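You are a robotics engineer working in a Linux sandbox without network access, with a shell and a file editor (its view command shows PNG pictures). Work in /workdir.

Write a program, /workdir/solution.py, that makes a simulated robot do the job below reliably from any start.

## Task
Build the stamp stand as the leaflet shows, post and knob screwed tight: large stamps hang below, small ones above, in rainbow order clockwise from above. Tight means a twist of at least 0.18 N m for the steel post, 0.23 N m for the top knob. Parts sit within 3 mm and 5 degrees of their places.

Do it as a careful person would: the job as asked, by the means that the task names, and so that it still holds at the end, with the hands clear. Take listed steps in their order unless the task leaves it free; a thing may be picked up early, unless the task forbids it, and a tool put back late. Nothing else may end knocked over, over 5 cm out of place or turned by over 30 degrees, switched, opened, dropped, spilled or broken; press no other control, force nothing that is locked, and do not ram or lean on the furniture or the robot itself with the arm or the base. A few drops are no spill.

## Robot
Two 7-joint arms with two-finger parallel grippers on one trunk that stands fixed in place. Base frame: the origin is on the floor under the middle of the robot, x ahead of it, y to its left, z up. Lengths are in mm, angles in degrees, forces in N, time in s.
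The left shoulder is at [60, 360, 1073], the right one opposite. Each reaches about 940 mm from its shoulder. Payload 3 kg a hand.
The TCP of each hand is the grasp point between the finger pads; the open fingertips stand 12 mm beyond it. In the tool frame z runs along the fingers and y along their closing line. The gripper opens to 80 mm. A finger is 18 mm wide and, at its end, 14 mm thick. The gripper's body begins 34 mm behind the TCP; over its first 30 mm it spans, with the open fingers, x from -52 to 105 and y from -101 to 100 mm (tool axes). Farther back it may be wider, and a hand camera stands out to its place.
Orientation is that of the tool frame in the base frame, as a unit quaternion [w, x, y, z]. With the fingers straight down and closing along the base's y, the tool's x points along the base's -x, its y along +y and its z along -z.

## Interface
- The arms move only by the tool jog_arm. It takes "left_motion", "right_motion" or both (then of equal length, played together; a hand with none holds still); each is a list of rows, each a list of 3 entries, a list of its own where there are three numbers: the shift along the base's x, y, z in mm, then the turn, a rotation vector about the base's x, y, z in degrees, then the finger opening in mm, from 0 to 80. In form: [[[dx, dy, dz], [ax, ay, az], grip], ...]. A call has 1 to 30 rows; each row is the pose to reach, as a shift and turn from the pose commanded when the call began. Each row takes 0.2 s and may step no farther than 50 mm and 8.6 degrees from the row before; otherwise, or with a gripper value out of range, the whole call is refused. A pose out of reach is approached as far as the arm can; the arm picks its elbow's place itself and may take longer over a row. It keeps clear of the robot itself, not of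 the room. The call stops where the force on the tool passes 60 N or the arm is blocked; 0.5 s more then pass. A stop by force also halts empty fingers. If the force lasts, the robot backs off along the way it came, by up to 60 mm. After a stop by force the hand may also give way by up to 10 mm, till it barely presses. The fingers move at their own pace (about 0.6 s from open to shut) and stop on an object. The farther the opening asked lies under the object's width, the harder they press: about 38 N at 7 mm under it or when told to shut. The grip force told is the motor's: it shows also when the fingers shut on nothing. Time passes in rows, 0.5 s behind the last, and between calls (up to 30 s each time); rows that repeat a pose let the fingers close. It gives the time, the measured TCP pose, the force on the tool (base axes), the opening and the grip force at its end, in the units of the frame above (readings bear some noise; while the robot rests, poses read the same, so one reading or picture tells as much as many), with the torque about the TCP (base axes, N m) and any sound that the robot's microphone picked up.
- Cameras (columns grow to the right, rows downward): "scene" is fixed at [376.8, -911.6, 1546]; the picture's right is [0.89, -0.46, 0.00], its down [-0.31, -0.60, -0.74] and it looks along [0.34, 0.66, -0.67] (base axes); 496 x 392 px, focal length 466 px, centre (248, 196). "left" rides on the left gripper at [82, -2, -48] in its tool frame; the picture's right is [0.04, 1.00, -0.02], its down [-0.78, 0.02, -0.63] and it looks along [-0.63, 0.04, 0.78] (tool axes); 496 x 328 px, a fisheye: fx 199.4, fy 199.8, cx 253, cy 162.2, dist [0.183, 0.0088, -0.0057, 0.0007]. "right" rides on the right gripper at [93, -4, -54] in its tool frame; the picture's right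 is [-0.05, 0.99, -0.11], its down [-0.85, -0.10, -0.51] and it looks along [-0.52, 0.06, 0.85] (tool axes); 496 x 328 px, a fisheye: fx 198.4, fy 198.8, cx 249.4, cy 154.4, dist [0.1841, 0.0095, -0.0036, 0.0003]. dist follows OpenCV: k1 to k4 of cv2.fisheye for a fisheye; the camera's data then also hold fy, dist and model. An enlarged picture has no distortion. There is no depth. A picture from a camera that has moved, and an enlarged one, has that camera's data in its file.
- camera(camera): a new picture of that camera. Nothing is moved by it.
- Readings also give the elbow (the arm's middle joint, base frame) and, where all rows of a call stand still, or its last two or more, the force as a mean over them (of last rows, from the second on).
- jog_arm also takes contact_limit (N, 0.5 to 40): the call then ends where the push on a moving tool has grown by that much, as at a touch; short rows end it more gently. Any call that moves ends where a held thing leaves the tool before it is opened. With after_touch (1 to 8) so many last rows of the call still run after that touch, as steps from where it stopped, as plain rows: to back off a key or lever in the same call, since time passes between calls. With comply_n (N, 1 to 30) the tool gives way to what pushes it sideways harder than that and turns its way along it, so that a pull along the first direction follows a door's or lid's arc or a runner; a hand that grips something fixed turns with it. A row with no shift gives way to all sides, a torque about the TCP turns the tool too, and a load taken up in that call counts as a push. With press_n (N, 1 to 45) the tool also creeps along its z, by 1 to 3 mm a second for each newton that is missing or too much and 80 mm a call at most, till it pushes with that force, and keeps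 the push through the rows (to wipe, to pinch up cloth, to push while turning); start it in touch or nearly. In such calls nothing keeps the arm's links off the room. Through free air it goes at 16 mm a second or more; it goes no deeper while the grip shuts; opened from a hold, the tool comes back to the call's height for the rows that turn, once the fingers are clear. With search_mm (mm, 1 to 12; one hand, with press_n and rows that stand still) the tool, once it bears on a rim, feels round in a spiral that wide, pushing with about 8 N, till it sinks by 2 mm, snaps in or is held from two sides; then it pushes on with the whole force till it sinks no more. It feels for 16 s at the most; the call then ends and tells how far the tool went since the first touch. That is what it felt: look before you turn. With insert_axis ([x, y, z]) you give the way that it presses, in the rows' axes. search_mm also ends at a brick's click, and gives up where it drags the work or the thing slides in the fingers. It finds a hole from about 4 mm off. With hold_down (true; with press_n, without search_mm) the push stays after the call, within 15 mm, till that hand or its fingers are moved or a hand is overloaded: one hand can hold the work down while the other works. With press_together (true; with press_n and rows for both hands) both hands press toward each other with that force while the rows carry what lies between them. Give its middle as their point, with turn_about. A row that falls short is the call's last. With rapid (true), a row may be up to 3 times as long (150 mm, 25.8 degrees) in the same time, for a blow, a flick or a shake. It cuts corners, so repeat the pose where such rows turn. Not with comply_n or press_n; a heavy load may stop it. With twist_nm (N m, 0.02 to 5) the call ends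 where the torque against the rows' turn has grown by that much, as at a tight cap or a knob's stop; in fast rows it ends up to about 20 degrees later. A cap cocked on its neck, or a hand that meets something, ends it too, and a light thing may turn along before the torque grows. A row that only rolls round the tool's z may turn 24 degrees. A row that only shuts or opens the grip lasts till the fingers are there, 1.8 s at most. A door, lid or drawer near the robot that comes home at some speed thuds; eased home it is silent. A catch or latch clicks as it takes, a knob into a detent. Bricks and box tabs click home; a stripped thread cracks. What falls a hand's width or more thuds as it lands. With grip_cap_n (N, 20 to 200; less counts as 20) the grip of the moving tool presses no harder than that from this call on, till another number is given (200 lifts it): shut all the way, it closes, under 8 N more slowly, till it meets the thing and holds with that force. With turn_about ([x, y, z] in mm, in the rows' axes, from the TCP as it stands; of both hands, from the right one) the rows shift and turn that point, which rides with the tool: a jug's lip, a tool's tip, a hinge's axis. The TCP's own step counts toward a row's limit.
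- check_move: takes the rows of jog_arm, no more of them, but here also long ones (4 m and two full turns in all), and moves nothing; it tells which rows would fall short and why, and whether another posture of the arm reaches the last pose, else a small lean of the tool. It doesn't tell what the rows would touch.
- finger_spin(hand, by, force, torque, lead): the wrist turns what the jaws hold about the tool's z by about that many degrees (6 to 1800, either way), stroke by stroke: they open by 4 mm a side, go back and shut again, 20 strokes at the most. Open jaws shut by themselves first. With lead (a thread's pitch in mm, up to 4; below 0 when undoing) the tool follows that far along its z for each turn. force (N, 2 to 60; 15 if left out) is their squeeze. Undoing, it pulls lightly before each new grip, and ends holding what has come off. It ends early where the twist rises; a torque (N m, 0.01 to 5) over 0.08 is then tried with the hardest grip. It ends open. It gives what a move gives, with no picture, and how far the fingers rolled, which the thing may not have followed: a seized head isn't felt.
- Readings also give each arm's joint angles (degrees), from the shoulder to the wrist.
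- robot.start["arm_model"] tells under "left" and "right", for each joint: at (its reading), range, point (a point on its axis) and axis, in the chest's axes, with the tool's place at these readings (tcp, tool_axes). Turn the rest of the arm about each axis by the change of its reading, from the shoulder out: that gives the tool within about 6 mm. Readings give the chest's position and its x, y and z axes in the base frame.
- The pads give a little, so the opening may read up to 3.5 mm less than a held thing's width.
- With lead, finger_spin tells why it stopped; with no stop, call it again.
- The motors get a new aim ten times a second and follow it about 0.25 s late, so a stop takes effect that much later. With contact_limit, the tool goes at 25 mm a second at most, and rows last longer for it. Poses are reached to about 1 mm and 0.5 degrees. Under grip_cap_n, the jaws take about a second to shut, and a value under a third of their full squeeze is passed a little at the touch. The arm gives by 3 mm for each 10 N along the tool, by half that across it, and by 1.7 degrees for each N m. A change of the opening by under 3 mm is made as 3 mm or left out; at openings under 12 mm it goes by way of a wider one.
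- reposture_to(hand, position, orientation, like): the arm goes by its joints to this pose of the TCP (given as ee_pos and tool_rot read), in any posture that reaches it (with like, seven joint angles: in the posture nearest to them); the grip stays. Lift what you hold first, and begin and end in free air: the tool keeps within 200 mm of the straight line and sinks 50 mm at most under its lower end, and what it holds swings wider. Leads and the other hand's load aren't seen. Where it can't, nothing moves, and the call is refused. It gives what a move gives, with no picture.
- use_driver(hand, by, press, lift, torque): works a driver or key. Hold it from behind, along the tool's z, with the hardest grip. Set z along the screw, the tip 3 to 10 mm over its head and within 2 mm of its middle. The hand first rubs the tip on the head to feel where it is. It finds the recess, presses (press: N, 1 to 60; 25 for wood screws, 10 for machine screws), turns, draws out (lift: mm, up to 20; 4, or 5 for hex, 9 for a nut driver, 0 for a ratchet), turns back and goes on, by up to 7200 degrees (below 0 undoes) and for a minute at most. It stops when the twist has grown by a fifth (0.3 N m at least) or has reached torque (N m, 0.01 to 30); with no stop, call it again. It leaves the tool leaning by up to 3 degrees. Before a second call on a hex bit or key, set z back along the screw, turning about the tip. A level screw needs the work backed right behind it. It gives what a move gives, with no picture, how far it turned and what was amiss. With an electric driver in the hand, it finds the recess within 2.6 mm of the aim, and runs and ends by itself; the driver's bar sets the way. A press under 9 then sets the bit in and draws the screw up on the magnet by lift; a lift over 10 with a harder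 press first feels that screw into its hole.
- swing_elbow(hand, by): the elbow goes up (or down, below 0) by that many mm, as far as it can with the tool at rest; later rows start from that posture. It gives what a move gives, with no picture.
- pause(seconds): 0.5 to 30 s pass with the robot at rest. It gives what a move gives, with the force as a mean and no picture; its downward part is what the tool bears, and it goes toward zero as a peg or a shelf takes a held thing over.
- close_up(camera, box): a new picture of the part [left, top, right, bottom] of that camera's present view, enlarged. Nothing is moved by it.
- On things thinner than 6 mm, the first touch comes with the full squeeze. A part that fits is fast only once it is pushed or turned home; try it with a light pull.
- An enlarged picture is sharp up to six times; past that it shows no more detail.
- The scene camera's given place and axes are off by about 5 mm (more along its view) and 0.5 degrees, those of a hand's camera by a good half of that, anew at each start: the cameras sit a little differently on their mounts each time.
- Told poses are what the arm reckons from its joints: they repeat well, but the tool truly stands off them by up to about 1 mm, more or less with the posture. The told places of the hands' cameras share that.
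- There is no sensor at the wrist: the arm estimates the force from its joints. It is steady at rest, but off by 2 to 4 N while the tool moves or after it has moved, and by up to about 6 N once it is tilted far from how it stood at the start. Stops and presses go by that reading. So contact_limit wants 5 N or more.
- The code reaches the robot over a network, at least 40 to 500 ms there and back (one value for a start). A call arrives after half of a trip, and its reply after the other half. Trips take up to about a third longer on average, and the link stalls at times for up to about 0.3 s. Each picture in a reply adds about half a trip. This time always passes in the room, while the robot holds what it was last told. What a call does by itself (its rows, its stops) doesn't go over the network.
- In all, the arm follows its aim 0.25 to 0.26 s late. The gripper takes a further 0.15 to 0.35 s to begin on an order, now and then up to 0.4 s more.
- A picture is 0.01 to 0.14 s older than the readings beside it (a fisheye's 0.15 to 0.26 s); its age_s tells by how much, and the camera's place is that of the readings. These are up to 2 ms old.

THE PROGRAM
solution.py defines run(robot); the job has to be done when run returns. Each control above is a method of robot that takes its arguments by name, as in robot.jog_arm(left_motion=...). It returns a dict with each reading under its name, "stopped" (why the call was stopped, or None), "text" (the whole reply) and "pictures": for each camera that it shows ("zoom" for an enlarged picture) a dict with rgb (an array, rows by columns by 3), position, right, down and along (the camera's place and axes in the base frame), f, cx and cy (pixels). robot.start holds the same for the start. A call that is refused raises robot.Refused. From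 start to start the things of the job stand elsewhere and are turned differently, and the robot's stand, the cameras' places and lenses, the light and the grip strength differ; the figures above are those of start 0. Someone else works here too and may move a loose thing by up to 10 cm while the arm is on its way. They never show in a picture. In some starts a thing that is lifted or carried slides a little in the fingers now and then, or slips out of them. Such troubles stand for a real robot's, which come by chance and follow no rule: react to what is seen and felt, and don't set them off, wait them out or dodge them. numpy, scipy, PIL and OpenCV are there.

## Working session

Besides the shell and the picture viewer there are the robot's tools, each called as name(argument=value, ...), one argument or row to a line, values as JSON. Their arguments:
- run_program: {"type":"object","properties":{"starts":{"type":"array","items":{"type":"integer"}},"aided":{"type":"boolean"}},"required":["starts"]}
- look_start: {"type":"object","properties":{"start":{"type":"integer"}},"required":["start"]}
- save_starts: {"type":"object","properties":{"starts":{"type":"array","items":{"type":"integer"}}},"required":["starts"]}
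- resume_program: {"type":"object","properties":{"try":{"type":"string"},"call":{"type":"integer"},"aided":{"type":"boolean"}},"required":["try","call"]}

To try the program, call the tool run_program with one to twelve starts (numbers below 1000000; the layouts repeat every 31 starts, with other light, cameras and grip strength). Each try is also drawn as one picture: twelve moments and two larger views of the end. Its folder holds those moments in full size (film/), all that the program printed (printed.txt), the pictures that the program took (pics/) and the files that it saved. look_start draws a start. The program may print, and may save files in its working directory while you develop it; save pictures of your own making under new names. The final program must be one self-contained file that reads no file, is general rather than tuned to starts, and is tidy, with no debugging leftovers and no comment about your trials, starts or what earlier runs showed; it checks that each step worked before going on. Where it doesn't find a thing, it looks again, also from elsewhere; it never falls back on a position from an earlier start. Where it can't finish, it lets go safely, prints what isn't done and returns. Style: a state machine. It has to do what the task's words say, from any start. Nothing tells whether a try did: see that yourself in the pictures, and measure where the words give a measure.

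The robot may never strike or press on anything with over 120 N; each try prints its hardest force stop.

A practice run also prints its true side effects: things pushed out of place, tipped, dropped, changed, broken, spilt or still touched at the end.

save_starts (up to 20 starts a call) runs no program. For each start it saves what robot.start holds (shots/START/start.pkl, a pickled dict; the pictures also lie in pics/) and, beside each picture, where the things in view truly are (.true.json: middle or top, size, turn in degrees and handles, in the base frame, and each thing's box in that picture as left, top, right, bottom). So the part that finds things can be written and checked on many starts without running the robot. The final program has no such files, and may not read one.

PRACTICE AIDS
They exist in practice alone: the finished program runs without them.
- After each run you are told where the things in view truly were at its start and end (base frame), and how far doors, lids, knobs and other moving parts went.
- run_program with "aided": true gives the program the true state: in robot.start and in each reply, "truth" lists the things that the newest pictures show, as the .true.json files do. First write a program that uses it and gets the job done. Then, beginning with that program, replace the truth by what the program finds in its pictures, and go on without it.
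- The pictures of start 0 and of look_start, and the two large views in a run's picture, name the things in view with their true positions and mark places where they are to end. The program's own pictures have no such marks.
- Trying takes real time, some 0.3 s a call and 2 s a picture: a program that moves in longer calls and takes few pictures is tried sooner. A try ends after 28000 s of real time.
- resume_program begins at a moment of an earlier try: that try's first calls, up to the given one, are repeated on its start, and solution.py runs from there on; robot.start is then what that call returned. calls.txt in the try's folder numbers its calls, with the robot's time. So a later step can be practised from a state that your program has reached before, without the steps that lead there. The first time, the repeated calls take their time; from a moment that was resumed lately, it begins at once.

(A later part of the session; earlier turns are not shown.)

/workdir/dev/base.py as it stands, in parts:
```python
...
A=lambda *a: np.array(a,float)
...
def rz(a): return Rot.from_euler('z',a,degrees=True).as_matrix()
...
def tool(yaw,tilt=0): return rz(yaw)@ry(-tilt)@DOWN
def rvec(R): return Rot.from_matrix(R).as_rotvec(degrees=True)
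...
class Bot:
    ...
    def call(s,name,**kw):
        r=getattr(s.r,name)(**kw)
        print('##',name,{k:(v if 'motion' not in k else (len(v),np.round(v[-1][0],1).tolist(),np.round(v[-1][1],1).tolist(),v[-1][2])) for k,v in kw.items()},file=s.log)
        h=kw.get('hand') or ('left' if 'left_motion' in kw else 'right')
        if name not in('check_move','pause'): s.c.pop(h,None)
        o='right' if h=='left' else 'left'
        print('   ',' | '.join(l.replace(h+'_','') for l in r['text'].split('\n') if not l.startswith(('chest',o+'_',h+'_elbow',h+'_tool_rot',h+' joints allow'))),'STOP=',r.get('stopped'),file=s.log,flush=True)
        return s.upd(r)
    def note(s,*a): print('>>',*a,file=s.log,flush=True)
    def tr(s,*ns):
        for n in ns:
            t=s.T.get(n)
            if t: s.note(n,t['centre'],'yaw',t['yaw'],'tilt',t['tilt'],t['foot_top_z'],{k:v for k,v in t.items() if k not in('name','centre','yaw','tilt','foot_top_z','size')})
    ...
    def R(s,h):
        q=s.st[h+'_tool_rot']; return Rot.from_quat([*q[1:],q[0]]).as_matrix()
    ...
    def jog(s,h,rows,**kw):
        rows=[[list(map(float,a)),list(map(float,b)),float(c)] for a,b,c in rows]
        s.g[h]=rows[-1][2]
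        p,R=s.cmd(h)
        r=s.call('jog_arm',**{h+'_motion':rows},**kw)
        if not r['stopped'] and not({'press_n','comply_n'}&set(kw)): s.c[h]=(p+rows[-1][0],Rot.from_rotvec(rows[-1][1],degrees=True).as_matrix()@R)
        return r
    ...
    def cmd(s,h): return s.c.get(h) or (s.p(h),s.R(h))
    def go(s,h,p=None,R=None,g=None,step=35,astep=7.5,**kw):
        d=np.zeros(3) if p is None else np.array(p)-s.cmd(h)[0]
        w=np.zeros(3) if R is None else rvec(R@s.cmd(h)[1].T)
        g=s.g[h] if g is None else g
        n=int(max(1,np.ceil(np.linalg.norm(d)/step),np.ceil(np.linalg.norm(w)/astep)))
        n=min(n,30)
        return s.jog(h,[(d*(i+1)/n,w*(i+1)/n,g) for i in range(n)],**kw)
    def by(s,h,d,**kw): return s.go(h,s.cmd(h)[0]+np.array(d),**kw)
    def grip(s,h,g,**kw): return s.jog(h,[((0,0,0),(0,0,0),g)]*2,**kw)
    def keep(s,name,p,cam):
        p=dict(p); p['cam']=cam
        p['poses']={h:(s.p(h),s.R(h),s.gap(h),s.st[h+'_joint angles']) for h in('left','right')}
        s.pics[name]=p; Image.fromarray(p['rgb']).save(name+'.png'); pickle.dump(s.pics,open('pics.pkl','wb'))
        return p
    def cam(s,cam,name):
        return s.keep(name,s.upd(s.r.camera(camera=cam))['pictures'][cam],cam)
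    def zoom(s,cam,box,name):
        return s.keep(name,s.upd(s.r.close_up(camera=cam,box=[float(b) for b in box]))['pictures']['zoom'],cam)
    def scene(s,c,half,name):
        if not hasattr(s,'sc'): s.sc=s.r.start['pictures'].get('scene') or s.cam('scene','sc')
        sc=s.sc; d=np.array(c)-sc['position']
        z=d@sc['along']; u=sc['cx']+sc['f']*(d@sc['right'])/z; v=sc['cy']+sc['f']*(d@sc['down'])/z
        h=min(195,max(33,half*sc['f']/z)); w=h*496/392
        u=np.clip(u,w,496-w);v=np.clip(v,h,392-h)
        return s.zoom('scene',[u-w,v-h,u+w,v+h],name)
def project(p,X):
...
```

View /tmp/m.png

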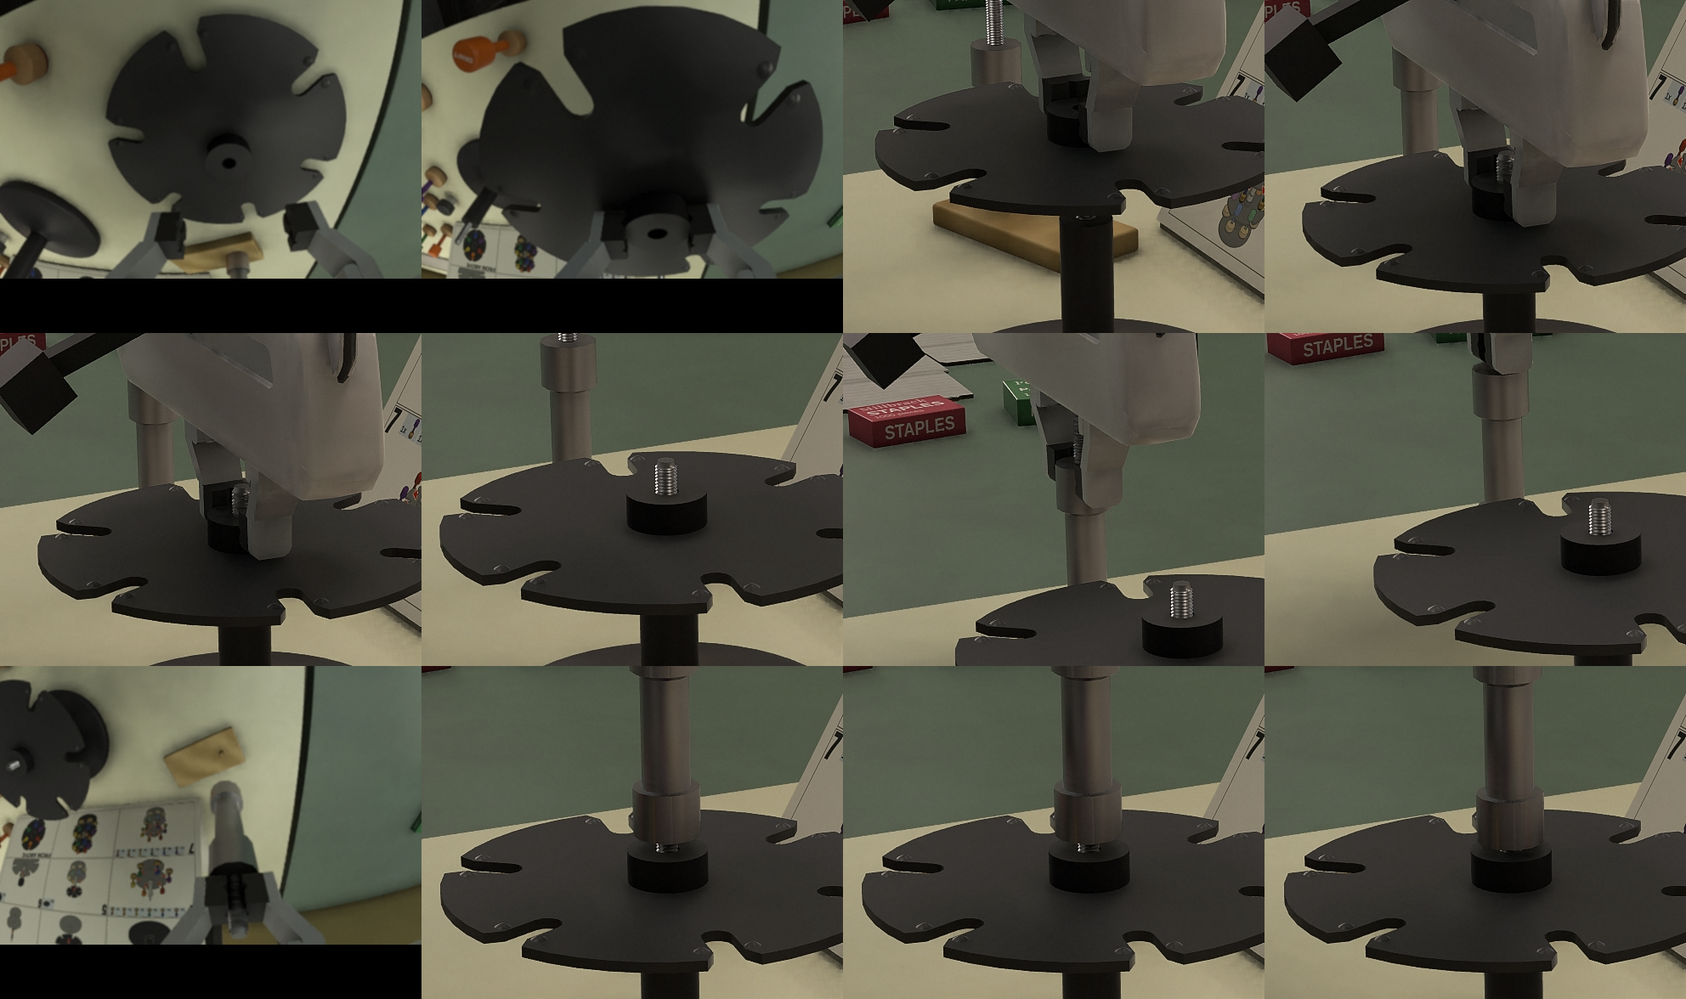

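```bash
cd /workdir/dev; tail -4 ../runs/005_start1/calls.txt; sed -i "s/,'STOP=',r.get('stopped'),/,/" base.py; cat > lg <<'E'
#!/bin/bash
sed -e 's/| joint angles[^|]*\]//' -e 's/; the commanded pose.*//' -e 's/ft_force/F/;s/finger_gap/gap/;s/grasp_force/gf/;s/\.0\([],]\)/\1/g' $1/log.txt | cut -c1-520
E
chmod +x lg; cat > e3.py <<'E'
F,LD,PO='stamp stand foot','large slotted disc','steel post'
import time
def run(robot):
    b=Bot(robot); h='left'
    b.cam('scene','x');T=dict(b.T)
    s=T[LD]['size'][0]/168; z0=T[F]['foot_top_z'][0]
    f=A(*T[F]['centre'][:2],z0)
    b.grip(h,36)
    b.by(h,[0,0,-17],step=6)
    for i in range(3):
        t=time.time()
        r=b.call('finger_spin',hand=h,by=720,lead=1.25,torque=0.25)
        b.note(time.time()-t,r['stopped'])
        b.cam('scene','x'); b.tr(F,LD,PO)
    b.scene(f+A(0,0,110),30,'b1')
E
cat base.py e3.py > ../solution.py
```

```text
30 30.4 s camera
31 71.0 s finger_spin
32 71.1 s close_up
33 71.3 s camera
```

resume_program(
  try="005_start1",
  call=31,
  aided=true,
)

```text
start 1: the program ran to its end; ended at 240 s after 11 calls; force stops 0; side effects: the hand isn't clear of stamp post; picture: runs/006_start1/film.png
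truly, at the start (base frame, mm): stamp stand foot middle [610.0, -168.0, 798.0], turned -122.0 degrees; large slotted disc middle [517.0, 55.0, 749.0], turned -77.0 degrees; large red stamp middle [480.0, -417.0, 778.0], turned 72.0 degrees; large orange stamp middle [771.0, -421.0, 778.0], turned -112.0 degrees; large yellow stamp middle [467.0, -234.0, 778.0], turned 45.0 degrees; large green stamp middle [787.0, -512.0, 778.0], turned 14.0 degrees; large blue stamp middle [669.0, -384.0, 778.0], turned -89.0 degrees; large purple stamp middle [602.0, -305.0, 778.0], turned -128.0 degrees; small slotted disc middle [535.0, -589.0, 749.0], turned -159.0 degrees; small red stamp middle [707.0, -571.0, 778.0], turned 144.0 degrees; small orange stamp middle [436.0, -68.0, 778.0], turned -120.0 degrees; small yellow stamp middle [618.0, -443.0, 778.0], turned 119.0 degrees; small green stamp middle [601.0, -389.0, 778.0], turned -156.0 degrees; small blue stamp middle [442.0, -350.0, 778.0], turned 109.0 degrees; small purple stamp middle [512.0, -299.0, 778.0], turned -160.0 degrees; steel post middle [658.0, 59.0, 810.0], turned -132.0 degrees
truly, at the end (base frame, mm): stamp stand foot middle [611.0, -170.0, 798.0], turned 102.0 degrees; large slotted disc middle [611.0, -170.0, 834.0], turned 156.0 degrees; large red stamp middle [480.0, -417.0, 778.0], turned 72.0 degrees; large orange stamp middle [771.0, -421.0, 778.0], turned -112.0 degrees; large yellow stamp middle [467.0, -234.0, 778.0], turned 45.0 degrees; large green stamp middle [787.0, -512.0, 778.0], turned 14.0 degrees; large blue stamp middle [669.0, -384.0, 778.0], turned -89.0 degrees; large purple stamp middle [602.0, -305.0, 778.0], turned -128.0 degrees; small slotted disc middle [535.0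, -589.0, 749.0], turned -159.0 degrees; small red stamp middle [707.0, -571.0, 778.0], turned 144.0 degrees; small orange stamp middle [436.0, -68.0, 778.0], turned -120.0 degrees; small yellow stamp middle [618.0, -443.0, 778.0], turned 119.0 degrees; small green stamp middle [601.0, -389.0, 778.0], turned -156.0 degrees; small blue stamp middle [442.0, -350.0, 778.0], turned 109.0 degrees; small purple stamp middle [512.0, -299.0, 778.0], turned -160.0 degrees; steel post middle [611.0, -170.0, 900.0], turned 127.0 degrees
```

```bash
cd /workdir; dev/lg $(ls -d runs/* | tail -1)
```

```text
## jog_arm {'left_motion': (2, [0, 0, 0], [0, 0, 0], 36.0)}
    time: 72.6 | ee_pos: [610.3, -168.2, 946.2] | F: [0.8, 1, 0.7] | mean force: [0.81, 0.97, 0.66] | moment: [-0.17, 0.19, -0.09] | gap: 35.5 | gf: 0.1 
## jog_arm {'left_motion': (3, [0, 0, -17], [0, 0, 0], 36.0)}
    time: 73.8 | ee_pos: [610.1, -167.9, 929] | F: [-0.6, 0.6, 0.5] | moment: [0.01, 0.19, 0.05] | gap: 35.5 | gf: 0.1 
## finger_spin {'hand': 'left', 'by': 720, 'lead': 1.25, 'torque': 0.25}
    time: 126.7 | ee_pos: [609.9, -167.9, 926] | F: [-0.2, -0.3, 0.7] | mean force: [-0.16, -0.38, 0.71] | moment: [0.08, 0.15, -0.13] | gap: 40.6 | gf: 0.0  | fingers rolled: 720.0 | strokes: 5
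>> 50.70064401626587 None
>> stamp stand foot [610, -168, 798] yaw -122.0 tilt 0 [741, 855] {}
>> large slotted disc [610, -168, 834] yaw -67.0 tilt 0 [826, 843] {}
>> steel post [610, -168, 901] yaw -136.0 tilt 0 [844, 958] {}
## finger_spin {'hand': 'left', 'by': 720, 'lead': 1.25, 'torque': 0.25}
    time: 175.2 | ee_pos: [609.6, -167.3, 924.6] | F: [-0.6, 0.4, 0.7] | mean force: [-0.59, 0.42, 0.69] | moment: [0.07, -0.04, -0.04] | gap: 40.6 | gf: 0.1  | fingers rolled: 445.0 | strokes: 5 | stopped: the twist at the wrist rose to the torque asked for
>> 47.3507513999939 the twist at the wrist rose to the torque asked for
>> stamp stand foot [610, -168, 798] yaw -142.0 tilt 0 [741, 855] {}
>> large slotted disc [610, -168, 834] yaw -87.0 tilt 0 [826, 843] {}
>> steel post [610, -168, 900] yaw -113.0 tilt 0 [843, 957] {}
## finger_spin {'hand': 'left', 'by': 720, 'lead': 1.25, 'torque': 0.25}
    time: 239.7 | ee_pos: [610.6, -168.9, 925.1] | F: [-0.2, -0.4, 1.5] | mean force: [0.1, -0.43, 1.5] | moment: [0.01, 0.04, -0.11] | gap: 39.8 | gf: 0.0  | fingers rolled: 720.0 | strokes: 7
>> 64.32762503623962 None
>> stamp stand foot [611, -170, 798] yaw 102.0 tilt 0 [741, 855] {}
>> large slotted disc [611, -170, 834] yaw 156.0 tilt 0 [826, 843] {}
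>> steel post [611, -170, 900] yaw 127.0 tilt 0 [843, 957] {}
```

```bash
cd /workdir/dev; cat > e3.py <<'E'
F,LD,PO='stamp stand foot','large slotted disc','steel post'
import time
def run(robot):
    b=Bot(robot); h='left'
    b.cam('scene','x');T=dict(b.T)
    s=T[LD]['size'][0]/168; z0=T[F]['foot_top_z'][0]
    f=A(*T[F]['centre'][:2],z0)
    def tr():
        b.cam('scene','x'); b.note([(b.T[n]['centre'],b.T[n]['yaw']) for n in (F,LD,PO)])
    def roll(a,g,dz=0,st=23,**kw):
        n=int(np.ceil(abs(a)/st)); z=b.cmd(h)[1][:,2]
        return b.jog(h,[(z*dz*(i+1)/n,z*a*(i+1)/n,g) for i in range(n)],**kw)
    b.grip(h,36)
    b.go(h,[610,-168,929],tool(0),step=6)
    roll(-60,36)
    for i in range(6):
        b.grip(h,0)
        try: r=roll(270,0,dz=0.94,st=18,twist_nm=0.3)
        except robot.Refused as e:
            b.note(e); r=roll(270,0,st=18,twist_nm=0.3)
        tr()
        if r['stopped']: break
        b.grip(h,36); roll(-270,36)
    b.grip(h,36)
    b.go(h,[610,-168,926],tool(-90))
    b.grip(h,0)
    b.by(h,[0,0,-8],step=2); tr()
    for i in range(12):
        roll(5,0); tr()
E
cat base.py e3.py > ../solution.py
```

```text
(no output)
```

resume_program(
  try="005_start1",
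  call=31,
  aided=true,
)

```text
start 1: the program ran to its end; ended at 103 s after 36 calls; force stops 0; side effects: stamp post is still touched; picture: runs/007_start1/film.png
truly, at the start (base frame, mm): stamp stand foot middle [610.0, -168.0, 798.0], turned -122.0 degrees; large slotted disc middle [517.0, 55.0, 749.0], turned -77.0 degrees; large red stamp middle [480.0, -417.0, 778.0], turned 72.0 degrees; large orange stamp middle [771.0, -421.0, 778.0], turned -112.0 degrees; large yellow stamp middle [467.0, -234.0, 778.0], turned 45.0 degrees; large green stamp middle [787.0, -512.0, 778.0], turned 14.0 degrees; large blue stamp middle [669.0, -384.0, 778.0], turned -89.0 degrees; large purple stamp middle [602.0, -305.0, 778.0], turned -128.0 degrees; small slotted disc middle [535.0, -589.0, 749.0], turned -159.0 degrees; small red stamp middle [707.0, -571.0, 778.0], turned 144.0 degrees; small orange stamp middle [436.0, -68.0, 778.0], turned -120.0 degrees; small yellow stamp middle [618.0, -443.0, 778.0], turned 119.0 degrees; small green stamp middle [601.0, -389.0, 778.0], turned -156.0 degrees; small blue stamp middle [442.0, -350.0, 778.0], turned 109.0 degrees; small purple stamp middle [512.0, -299.0, 778.0], turned -160.0 degrees; steel post middle [658.0, 59.0, 810.0], turned -132.0 degrees
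truly, at the end (base frame, mm): stamp stand foot middle [612.0, -166.0, 798.0], turned -125.0 degrees; large slotted disc middle [612.0, -166.0, 834.0], turned -70.0 degrees; large red stamp middle [480.0, -417.0, 778.0], turned 72.0 degrees; large orange stamp middle [771.0, -421.0, 778.0], turned -112.0 degrees; large yellow stamp middle [467.0, -234.0, 778.0], turned 45.0 degrees; large green stamp middle [787.0, -512.0, 778.0], turned 14.0 degrees; large blue stamp middle [669.0, -384.0, 778.0], turned -89.0 degrees; large purple stamp middle [602.0, -305.0, 778.0], turned -128.0 degrees; small slotted disc middle [535.0, -589.0, 749.0], turned -159.0 degrees; small red stamp middle [707.0, -571.0, 778.0], turned 144.0 degrees; small orange stamp middle [436.0, -68.0, 778.0], turned -120.0 degrees; small yellow stamp middle [618.0, -443.0, 778.0], turned 119.0 degrees; small green stamp middle [601.0, -389.0, 778.0], turned -156.0 degrees; small blue stamp middle [442.0, -350.0, 778.0], turned 109.0 degrees; small purple stamp middle [512.0, -299.0, 778.0], turned -160.0 degrees; steel post middle [612.0, -166.0, 903.0], turned 104.0 degrees
```

```bash
cd /workdir; dev/lg $(ls -d runs/* | tail -1) | sed 's/| mean force[^|]*//'
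```

```text
## jog_arm {'left_motion': (2, [0, 0, 0], [0, 0, 0], 36.0)}
    time: 72.6 | ee_pos: [610.3, -168.2, 946.2] | F: [0.8, 1, 0.7] | moment: [-0.17, 0.19, -0.09] | gap: 35.5 | gf: 0.1 
## jog_arm {'left_motion': (24, [-0.3, 0.2, -17.2], [-0.2, 0.2, -179.3], 36.0)}
    time: 76.6 | ee_pos: [610.2, -166.5, 937] | F: [-0.1, 0, 1] | moment: [0.02, -0.04, 0] | gap: 35.5 | gf: 0.0  | left hand out of reach, approached as far as the arm can: row 14 (row 14: joint 7 at its end (1 is at the shoulder); short by 1.0 mm and 8.0 degrees)
## jog_arm {'left_motion': (3, [-0, -0, -0], [0, 0, 60], 36.0)}
    time: 77.8 | ee_pos: [609.8, -166.6, 936.5] | F: [0.2, -0.4, -1] | moment: [0.3, 0.14, 0.02] | gap: 35.5 | gf: 0.0 
## jog_arm {'left_motion': (2, [0, 0, 0], [0, 0, 0], 0.0)}
    time: 79.2 | ee_pos: [608.9, -167.1, 936.5] | F: [-2.8, -2, 0.3] | moment: [0.1, -0.04, -0.21] | gap: 25.4 | gf: 47.9 
## jog_arm {'left_motion': (15, [-0, -0, -0.9], [-0, -0, -270], 0.0), 'twist_nm': 0.3}
    time: 80.5 | ee_pos: [609.3, -166.9, 936.4] | F: [0.3, -0.6, 1.1] | moment: [0.05, 0.12, -0.19] | gap: 25.4 | gf: 48.0  | stopped in row 3 (left hand): the torque grew by the amount asked
>> [([610, -165, 798], -124.0), ([610, -165, 834], -69.0), ([610, -165, 903], 163.0)]
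## jog_arm {'left_motion': (2, [0, 0, 0], [0, 0, 0], 36.0)}
    time: 82.4 | ee_pos: [609.3, -166.9, 936.3] | F: [0.9, 0.2, 0.9] | moment: [0.03, 0.15, -0.22] | gap: 36.5 | gf: 0.0 
## jog_arm {'left_motion': (23, [0.7, -1.1, -10.4], [0.2, -0.2, 167.2], 36.0)}
    time: 87.7 | ee_pos: [609.3, -168.1, 925.9] | F: [0.3, 0.2, 0.1] | moment: [0.06, 0.1, 0.01] | gap: 36.5 | gf: 0.0 
## jog_arm {'left_motion': (2, [0, 0, 0], [0, 0, 0], 0.0)}
    time: 89.0 | ee_pos: [609.1, -168.1, 925.9] | F: [-1, 0.1, -0.3] | moment: [0.01, 0.15, -0.14] | gap: 25.7 | gf: 48.1 
## jog_arm {'left_motion': (4, [0, 0, -8], [0, 0, 0], 0.0)}
    time: 90.4 | ee_pos: [609.1, -168.2, 925.9] | F: [-1.8, 2.2, 13.4] | moment: [0.14, 0.31, -0.15] | gap: 25.7 | gf: 47.4 
>> [([610, -165, 798], -124.0), ([610, -165, 834], -69.0), ([610, -165, 903], 164.0)]
## jog_arm {'left_motion': (1, [-0, 0, -0], [-0, 0, -5], 0.0)}
    time: 91.5 | ee_pos: [608.9, -168.2, 925.9] | F: [-2.3, 1.5, 14.4] | moment: [0.14, 0.22, -0.11] | gap: 25.7 | gf: 47.9 
>> [([610, -165, 798], -124.0), ([610, -165, 834], -69.0), ([610, -165, 903], 159.0)]
## jog_arm {'left_motion': (1, [-0, 0, -0], [-0, 0, -5], 0.0)}
    time: 92.5 | ee_pos: [608.9, -168.3, 925.9] | F: [-6.8, 4.6, 13.6] | moment: [0.26, 0.06, -0.07] | gap: 25.7 | gf: 47.6 
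>> [([610, -165, 798], -125.0), ([610, -165, 834], -70.0), ([610, -165, 903], 154.0)]
## jog_arm {'left_motion': (1, [-0, 0, -0], [-0, 0, -5], 0.0)}
    time: 93.5 | ee_pos: [608.8, -168.3, 926] | F: [-5.2, 4.9, 14.1] | moment: [0.17, 0.31, -0.14] | gap: 25.7 | gf: 48.2 
>> [([610, -165, 798], -125.0), ([610, -165, 834], -70.0), ([610, -165, 903], 149.0)]
## jog_arm {'left_motion': (1, [-0, 0, -0], [-0, 0, -5], 0.0)}
    time: 94.5 | ee_pos: [608.6, -168.3, 925.9] | F: [-6.1, 2.2, 14.3] | moment: [0.25, 0.13, -0.03] | gap: 25.7 | gf: 47.8 
>> [([610, -165, 798], -125.0), ([610, -165, 834], -70.0), ([610, -165, 903], 144.0)]
## jog_arm {'left_motion': (1, [-0, 0, -0], [-0, 0, -5], 0.0)}
    time: 95.5 | ee_pos: [608.4, -168.2, 925.9] | F: [-6.1, 3.1, 14.5] | moment: [0.16, -0.08, 0.05] | gap: 25.7 | gf: 47.8 
>> [([610, -165, 798], -125.0), ([610, -165, 834], -70.0), ([610, -165, 903], 139.0)]
## jog_arm {'left_motion': (1, [-0, 0, -0], [-0, 0, -5], 0.0)}
    time: 96.5 | ee_pos: [608.2, -168, 925.9] | F: [-4.5, 2.4, 15] | moment: [0.34, 0.34, -0.01] | gap: 25.7 | gf: 47.8 
>> [([610, -165, 798], -125.0), ([610, -165, 834], -70.0), ([610, -165, 903], 134.0)]
## jog_arm {'left_motion': (1, [-0, 0, -0], [-0, 0, -5], 0.0)}
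    time: 97.5 | ee_pos: [608.8, -168.3, 925.8] | F: [-5.8, 3.7, 15.6] | moment: [0.53, 0.31, 0.08] | gap: 25.7 | gf: 47.4 
>> [([611, -166, 798], -125.0), ([611, -166, 834], -69.0), ([611, -166, 903], 129.0)]
## jog_arm {'left_motion': (1, [-0, 0, -0], [-0, 0, -5], 0.0)}
    time: 98.5 | ee_pos: [608.8, -168.3, 925.8] | F: [-4.8, 1.9, 14.6] | moment: [0.39, 0.38, -0.13] | gap: 25.7 | gf: 47.8 
>> [([611, -166, 798], -125.0), ([612, -166, 834], -70.0), ([611, -166, 903], 123.0)]
## jog_arm {'left_motion': (1, [-0, 0, -0], [-0, 0, -5], 0.0)}
    time: 99.6 | ee_pos: [608.7, -168.2, 925.7] | F: [-4.1, 5.2, 14.2] | moment: [0.06, 0.33, -0.02] | gap: 25.7 | gf: 47.7 
>> [([611, -166, 798], -125.0), ([612, -166, 834], -70.0), ([611, -166, 903], 119.0)]
## jog_arm {'left_motion': (1, [-0, 0, -0], [-0, 0, -5], 0.0)}
    time: 100.6 | ee_pos: [608.6, -168.1, 925.7] | F: [-6, 5.1, 14.5] | moment: [0.16, 0.32, -0.03] | gap: 25.7 | gf: 47.8 
>> [([611, -166, 798], -125.0), ([612, -166, 834], -70.0), ([611, -166, 903], 114.0)]
## jog_arm {'left_motion': (1, [-0, 0, -0], [-0, 0, -5], 0.0)}
    time: 101.6 | ee_pos: [608.5, -167.9, 925.7] | F: [-5.5, 4.6, 14.2] | moment: [0.2, 0.29, -0.14] | gap: 25.7 | gf: 48.4 
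>> [([611, -166, 798], -125.0), ([612, -166, 834], -70.0), ([611, -166, 903], 109.0)]
## jog_arm {'left_motion': (1, [-0, 0, -0], [-0, 0, -5], 0.0)}
    time: 102.7 | ee_pos: [608.6, -167.9, 925.7] | F: [-4.3, 5.5, 13.7] | moment: [0.09, 0.51, -0.09] | gap: 25.7 | gf: 48.0 
>> [([612, -166, 798], -125.0), ([612, -166, 834], -70.0), ([612, -166, 903], 104.0)]
```

```bash
cd /workdir/dev; cat > e3.py <<'E'
F,LD,PO='stamp stand foot','large slotted disc','steel post'
import time
def run(robot):
    b=Bot(robot); h='left'
    def tr():
        b.cam('scene','x'); b.note([(b.T[n]['centre'],b.T[n]['yaw']) for n in (F,LD,PO)])
    def roll(a,g,dz=0,st=23,**kw):
        n=int(np.ceil(abs(a)/st)); z=b.cmd(h)[1][:,2]
        return b.jog(h,[(z*dz*(i+1)/n,z*a*(i+1)/n,g) for i in range(n)],**kw)
    b.grip(h,36)
    roll(-180,36)
    b.go(h,[610,-168,929],tool(50),step=6)
    for i in range(6):
        b.grip(h,0)
        b.by(h,[0,0,-6],step=3)
        r=roll(270,0,dz=0.94,st=12,twist_nm=0.4)
        tr()
        b.by(h,[0,0,6 if not r['stopped'] else 1],step=3)
        b.grip(h,36)
        if r['stopped']: break
        roll(-270,36)
    b.call('pause',seconds=1)
    roll(-40,36)
    roll(10,36,st=5)
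    b.grip(h,0)
    b.by(h,[0,0,-12],step=2); tr()
    for i in range(14):
        roll(6,0); tr()
E
cat base.py e3.py > ../solution.py
```

```text
(no output)
```

resume_program(
  try="005_start1",
  call=31,
  aided=true,
)

```text
start 1: the program ran to its end; ended at 152 s after 64 calls; force stops 0; side effects: stamp post is still touched; picture: runs/008_start1/film.png
truly, at the start (base frame, mm): stamp stand foot middle [610.0, -168.0, 798.0], turned -122.0 degrees; large slotted disc middle [517.0, 55.0, 749.0], turned -77.0 degrees; large red stamp middle [480.0, -417.0, 778.0], turned 72.0 degrees; large orange stamp middle [771.0, -421.0, 778.0], turned -112.0 degrees; large yellow stamp middle [467.0, -234.0, 778.0], turned 45.0 degrees; large green stamp middle [787.0, -512.0, 778.0], turned 14.0 degrees; large blue stamp middle [669.0, -384.0, 778.0], turned -89.0 degrees; large purple stamp middle [602.0, -305.0, 778.0], turned -128.0 degrees; small slotted disc middle [535.0, -589.0, 749.0], turned -159.0 degrees; small red stamp middle [707.0, -571.0, 778.0], turned 144.0 degrees; small orange stamp middle [436.0, -68.0, 778.0], turned -120.0 degrees; small yellow stamp middle [618.0, -443.0, 778.0], turned 119.0 degrees; small green stamp middle [601.0, -389.0, 778.0], turned -156.0 degrees; small blue stamp middle [442.0, -350.0, 778.0], turned 109.0 degrees; small purple stamp middle [512.0, -299.0, 778.0], turned -160.0 degrees; steel post middle [658.0, 59.0, 810.0], turned -132.0 degrees
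truly, at the end (base frame, mm): stamp stand foot middle [612.0, -168.0, 798.0], turned -150.0 degrees; large slotted disc middle [612.0, -168.0, 834.0], turned -96.0 degrees; large red stamp middle [480.0, -417.0, 778.0], turned 72.0 degrees; large orange stamp middle [771.0, -421.0, 778.0], turned -112.0 degrees; large yellow stamp middle [467.0, -234.0, 778.0], turned 45.0 degrees; large green stamp middle [787.0, -512.0, 778.0], turned 14.0 degrees; large blue stamp middle [669.0, -384.0, 778.0], turned -89.0 degrees; large purple stamp middle [602.0, -305.0, 778.0], turned -128.0 degrees; small slotted disc middle [535.0, -589.0, 749.0], turned -159.0 degrees; small red stamp middle [707.0, -571.0, 778.0], turned 144.0 degrees; small orange stamp middle [436.0, -68.0, 778.0], turned -120.0 degrees; small yellow stamp middle [618.0, -443.0, 778.0], turned 119.0 degrees; small green stamp middle [601.0, -389.0, 778.0], turned -156.0 degrees; small blue stamp middle [442.0, -350.0, 778.0], turned 109.0 degrees; small purple stamp middle [512.0, -299.0, 778.0], turned -160.0 degrees; steel post middle [612.0, -168.0, 900.0], turned -130.0 degrees
```

```bash
cd /workdir; dev/lg $(ls -d runs/* | tail -1) | sed 's/| mean force[^|]*//' | grep -v '^##' | grep -B1 '^>>\|^    time.*gf: 0' | grep -v '^--' | tail -42
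```

```text
    time: 112.7 | ee_pos: [609.4, -167.5, 925.9] | F: [-1.4, 1.9, 10.2] | moment: [-0.19, 0.33, -0.07] | gap: 25.4 | gf: 48.6 
>> [([610, -168, 798], -122.0), ([610, -168, 834], -67.0), ([610, -168, 901], 133.0)]
    time: 113.9 | ee_pos: [609.4, -167.5, 925.9] | F: [1.1, -0.7, 0.3] | moment: [-0.26, 0.24, -0.08] | gap: 25.4 | gf: 48.1 
    time: 115.3 | ee_pos: [609.4, -167.5, 925.8] | F: [0.8, 0.1, 0] | moment: [-0.23, 0.2, -0.07] | gap: 36.5 | gf: 0.1 
    time: 118.3 | ee_pos: [609.7, -167.2, 925.8] | F: [1.2, 0, -0.6] | moment: [0.2, 0.1, -0.01] | gap: 36.5 | gf: 0.1 
    time: 128.3 | ee_pos: [609.8, -167.8, 924.4] | F: [-0.4, -0.3, 1] | moment: [-0.23, -0.06, 0] | gap: 25.4 | gf: 47.8  | stopped in row 22 (left hand): the torque grew by the amount asked
>> [([610, -168, 798], -123.0), ([610, -168, 834], -68.0), ([610, -168, 900], -100.0)]
    time: 129.3 | ee_pos: [609.8, -167.8, 924.4] | F: [0, -1.2, 1] | moment: [0.18, 0.18, 0.04] | gap: 25.4 | gf: 47.8 
    time: 130.5 | ee_pos: [610.3, -167.9, 925.9] | F: [0.7, -0.1, 0.2] | moment: [0.01, 0.13, -0.14] | gap: 35.5 | gf: 0.0 
    time: 132.1 | ee_pos: [506.6, -459.7, 1028.9] | F: [-0.1, -1.3, -0.8] | moment: [0.2, 0.05, 0.04] | gap: 79.9 | gf: 0.2 
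    time: 133.1 | ee_pos: [610, -167.5, 925.3] | F: [0.4, 0.4, -0.3] | moment: [-0.13, 0.14, -0.05] | gap: 35.5 | gf: 0.1 
    time: 134.1 | ee_pos: [609.6, -167.8, 925.4] | F: [0.8, -0.3, -0.9] | moment: [0.12, 0.01, -0.02] | gap: 35.5 | gf: 0.0 
    time: 137.2 | ee_pos: [609.7, -167.7, 925.5] | F: [-4.7, 5.2, 18.5] | moment: [0.18, 0.16, -0.1] | gap: 25.7 | gf: 47.5 
>> [([610, -168, 798], -123.0), ([610, -168, 834], -68.0), ([610, -168, 900], -100.0)]
    time: 138.3 | ee_pos: [610, -167.7, 924.4] | F: [-5.8, 5.2, 18.4] | moment: [0.19, 0.15, 0.25] | gap: 25.7 | gf: 48.0 
>> [([611, -168, 798], -123.0), ([611, -168, 834], -68.0), ([611, -168, 900], -101.0)]
    time: 139.3 | ee_pos: [610.2, -167.7, 923.3] | F: [-4.4, 3.7, 17.2] | moment: [0.22, 0.3, -0.11] | gap: 25.7 | gf: 48.4 
>> [([611, -168, 798], -123.0), ([611, -168, 834], -68.0), ([611, -168, 900], -101.0)]
    time: 140.3 | ee_pos: [611.1, -168.3, 922.9] | F: [-1.4, 2, 14.8] | moment: [0.15, 0, 0.18] | gap: 25.7 | gf: 48.0 
>> [([611, -168, 798], -125.0), ([611, -168, 834], -70.0), ([611, -168, 900], -102.0)]
    time: 141.3 | ee_pos: [611.1, -168.5, 922.6] | F: [0.1, -0.5, 13.5] | moment: [0.52, 0.31, 0.58] | gap: 25.7 | gf: 48.7 
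>> [([611, -168, 798], -128.0), ([611, -168, 834], -73.0), ([611, -168, 900], -107.0)]
    time: 142.3 | ee_pos: [611.2, -168.6, 922.6] | F: [1.4, -0.3, 13.1] | moment: [-0.12, -0.02, 0.21] | gap: 25.7 | gf: 47.8 
>> [([612, -168, 798], -131.0), ([611, -168, 834], -76.0), ([612, -168, 900], -110.0)]
    time: 143.3 | ee_pos: [611.3, -168.6, 922.6] | F: [1.5, -1.7, 14.8] | moment: [0.34, 0.26, 0.28] | gap: 25.7 | gf: 47.8 
>> [([611, -168, 798], -131.0), ([611, -168, 834], -76.0), ([611, -168, 900], -110.0)]
    time: 144.4 | ee_pos: [611.2, -168.6, 922.6] | F: [2.4, 1.4, 14.2] | moment: [-0.16, 0.33, 0.41] | gap: 25.7 | gf: 47.8 
>> [([611, -168, 798], -131.0), ([611, -168, 834], -77.0), ([611, -168, 900], -111.0)]
    time: 145.4 | ee_pos: [611.3, -168.7, 922.6] | F: [0.8, -1.9, 12.8] | moment: [0.12, 0, 0.09] | gap: 25.4 | gf: 48.2 
>> [([611, -168, 798], -135.0), ([611, -168, 834], -80.0), ([611, -168, 900], -115.0)]
    time: 146.4 | ee_pos: [611.3, -168.8, 922.6] | F: [0, -0.8, 13.7] | moment: [0.22, 0.51, -0.05] | gap: 25.7 | gf: 48.5 
>> [([611, -168, 798], -139.0), ([611, -168, 834], -85.0), ([611, -168, 900], -119.0)]
    time: 147.4 | ee_pos: [611.2, -168.6, 922.6] | F: [-2.7, 2.4, 14.6] | moment: [0.11, -0.06, 0.11] | gap: 25.7 | gf: 48.3 
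>> [([611, -168, 798], -142.0), ([611, -168, 834], -88.0), ([611, -168, 900], -123.0)]
    time: 148.5 | ee_pos: [611.3, -168.7, 922.6] | F: [0.8, 1.6, 14.2] | moment: [-0.05, 0.21, 0.2] | gap: 25.7 | gf: 48.0 
>> [([612, -168, 798], -142.0), ([612, -168, 834], -88.0), ([612, -168, 900], -123.0)]
    time: 149.8 | ee_pos: [611.2, -168.6, 922.6] | F: [-3, 2, 14] | moment: [-0.14, -0.17, 0.45] | gap: 25.7 | gf: 47.9 
>> [([612, -168, 798], -143.0), ([612, -168, 834], -88.0), ([612, -168, 900], -123.0)]
    time: 150.8 | ee_pos: [611.6, -168.5, 922.6] | F: [-2.7, 1, 14.2] | moment: [0.07, -0.49, 0.08] | gap: 25.4 | gf: 47.8 
>> [([612, -168, 798], -146.0), ([612, -168, 834], -92.0), ([612, -168, 900], -127.0)]
    time: 151.8 | ee_pos: [611.2, -168.3, 922.6] | F: [-1.1, 2, 16.4] | moment: [-0.15, 0.05, 0.18] | gap: 25.7 | gf: 47.9 
>> [([612, -168, 798], -150.0), ([612, -168, 834], -96.0), ([612, -168, 900], -130.0)]
```

```bash
cd /workdir/dev; sed -i "s/; pickle.dump(s.pics,open('pics.pkl','wb'))//" base.py; cat > e4.py <<'E'
F,LD,PO,SD='stamp stand foot','large slotted disc','steel post','small slotted disc'
SH={'left':A(60,360,1073),'right':A(60,-360,1073)}
def run(robot):
    b=Bot(robot); T=dict(b.T)
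    z0=T[F]['foot_top_z'][0]
    yaw={'left':0,'right':0}; tl={'left':0,'right':0}
    def mv(h,p,y=0,t=0):
        p0,R0=b.cmd(h); d=np.array(p)-p0
        n=int(max(2,np.ceil(np.linalg.norm(d)/45),np.ceil(np.hypot(y-yaw[h],t-tl[h])/7.8)))
        b.jog(h,[(d*k/n,rvec(tool(yaw[h]+(y-yaw[h])*k/n,tl[h]+(t-tl[h])*k/n)@R0.T),80) for k in range(1,n+1)])
        yaw[h]=y;tl[h]=t
    def look(h,c,r,name):
        p=dict(robot.start['pictures'][h]); q=robot.start[h+'_tool_rot']; R0=Rot.from_quat([*q[1:],q[0]]).as_matrix(); M=b.R(h)@R0.T
        p['position']=b.p(h)+M@(p['position']-robot.start[h+'_ee_pos'])
        for k in('right','down','along'): p[k]=M@p[k]
        v=c-p['position']; v/=np.linalg.norm(v); e1=np.cross(p['down'],v); e1/=np.linalg.norm(e1); e2=np.cross(v,e1)
        u=project(p,[c+r*e for e in(e1,-e1,e2,-e2)])
        box=np.r_[u.min(0),u.max(0)]; box=np.clip(box,0,[496,328,496,328])
        try:
            z=b.zoom(h,box,name); z['truth']=dict(b.T); z['box']=box; z['aim']=(c,r)
        except robot.Refused as e: b.note(name,e)
    def wide(h,n):
        z=b.zoom(h,[95,0,405,260],n); z['truth']=dict(b.T)
    P=lambda n,z=0:A(*b.T[n]['centre'][:2],z0+z)
    try:
        mv('right',[470,-520,1090]); mv('left',[520,-20,1090]); wide('right','s0'); wide('left','s2')
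        look('right',P(SD),100,'far_sd'); look('left',P(F,30),100,'far_f_left');  look('left',P(LD),110,'far_ld'); look('left',P(PO,60),80,'far_po')
        mv('left',[500,250,1090]); mv('right',[520,-250,1090]); wide('right','s1'); wide('left','s3')
        look('right',P(F,30),100,'far_f_right')
        for h,ns in (('right',(F,SD)),('left',(LD,))):
            n=min(ns,key=lambda n:np.linalg.norm(P(n)-SH[h])); d=P(n)-SH[h]; az=np.degrees(np.arctan2(d[1],d[0])); sg=1 if h=='right' else -1
            H=150 if n==F else 120
            mv(h,P(n,260),az-sg*80)
            for i,(y,t) in enumerate([(-80,0),(0,20),(100,0),(180,-25)]):
                mv(h,P(n,H)-rz(az)@A(abs(t)*1.5,0,0),az+sg*y,t); look(h,P(n,10),105,f'cal_{h}{i}'); b.pics[f'cal_{h}{i}']['target']=n
            mv(h,P(n,260),az)
            if h=='right':
                st=sorted([n for n in T if n.endswith('stamp')],key=lambda n:np.linalg.norm(P(n)-A(600,-350,z0)))[:2]
                for i,n in enumerate(st):
                    mv(h,P(n,135),30*i,0); look(h,P(n,35),90,f'st{i}')
                mv(h,[450,-500,1090])
            else:
                mv(h,P(PO,160)-A(30,0,0),az); look(h,P(PO,70),65,'po')
                mv(h,P(F,160)-A(10,0,0),-30); look(h,P(F,30),95,'fo')
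    finally: pickle.dump(b.pics,open('pics.pkl','wb'))
E
cat base.py e4.py > ../solution.py
```

```text
(no output)
```

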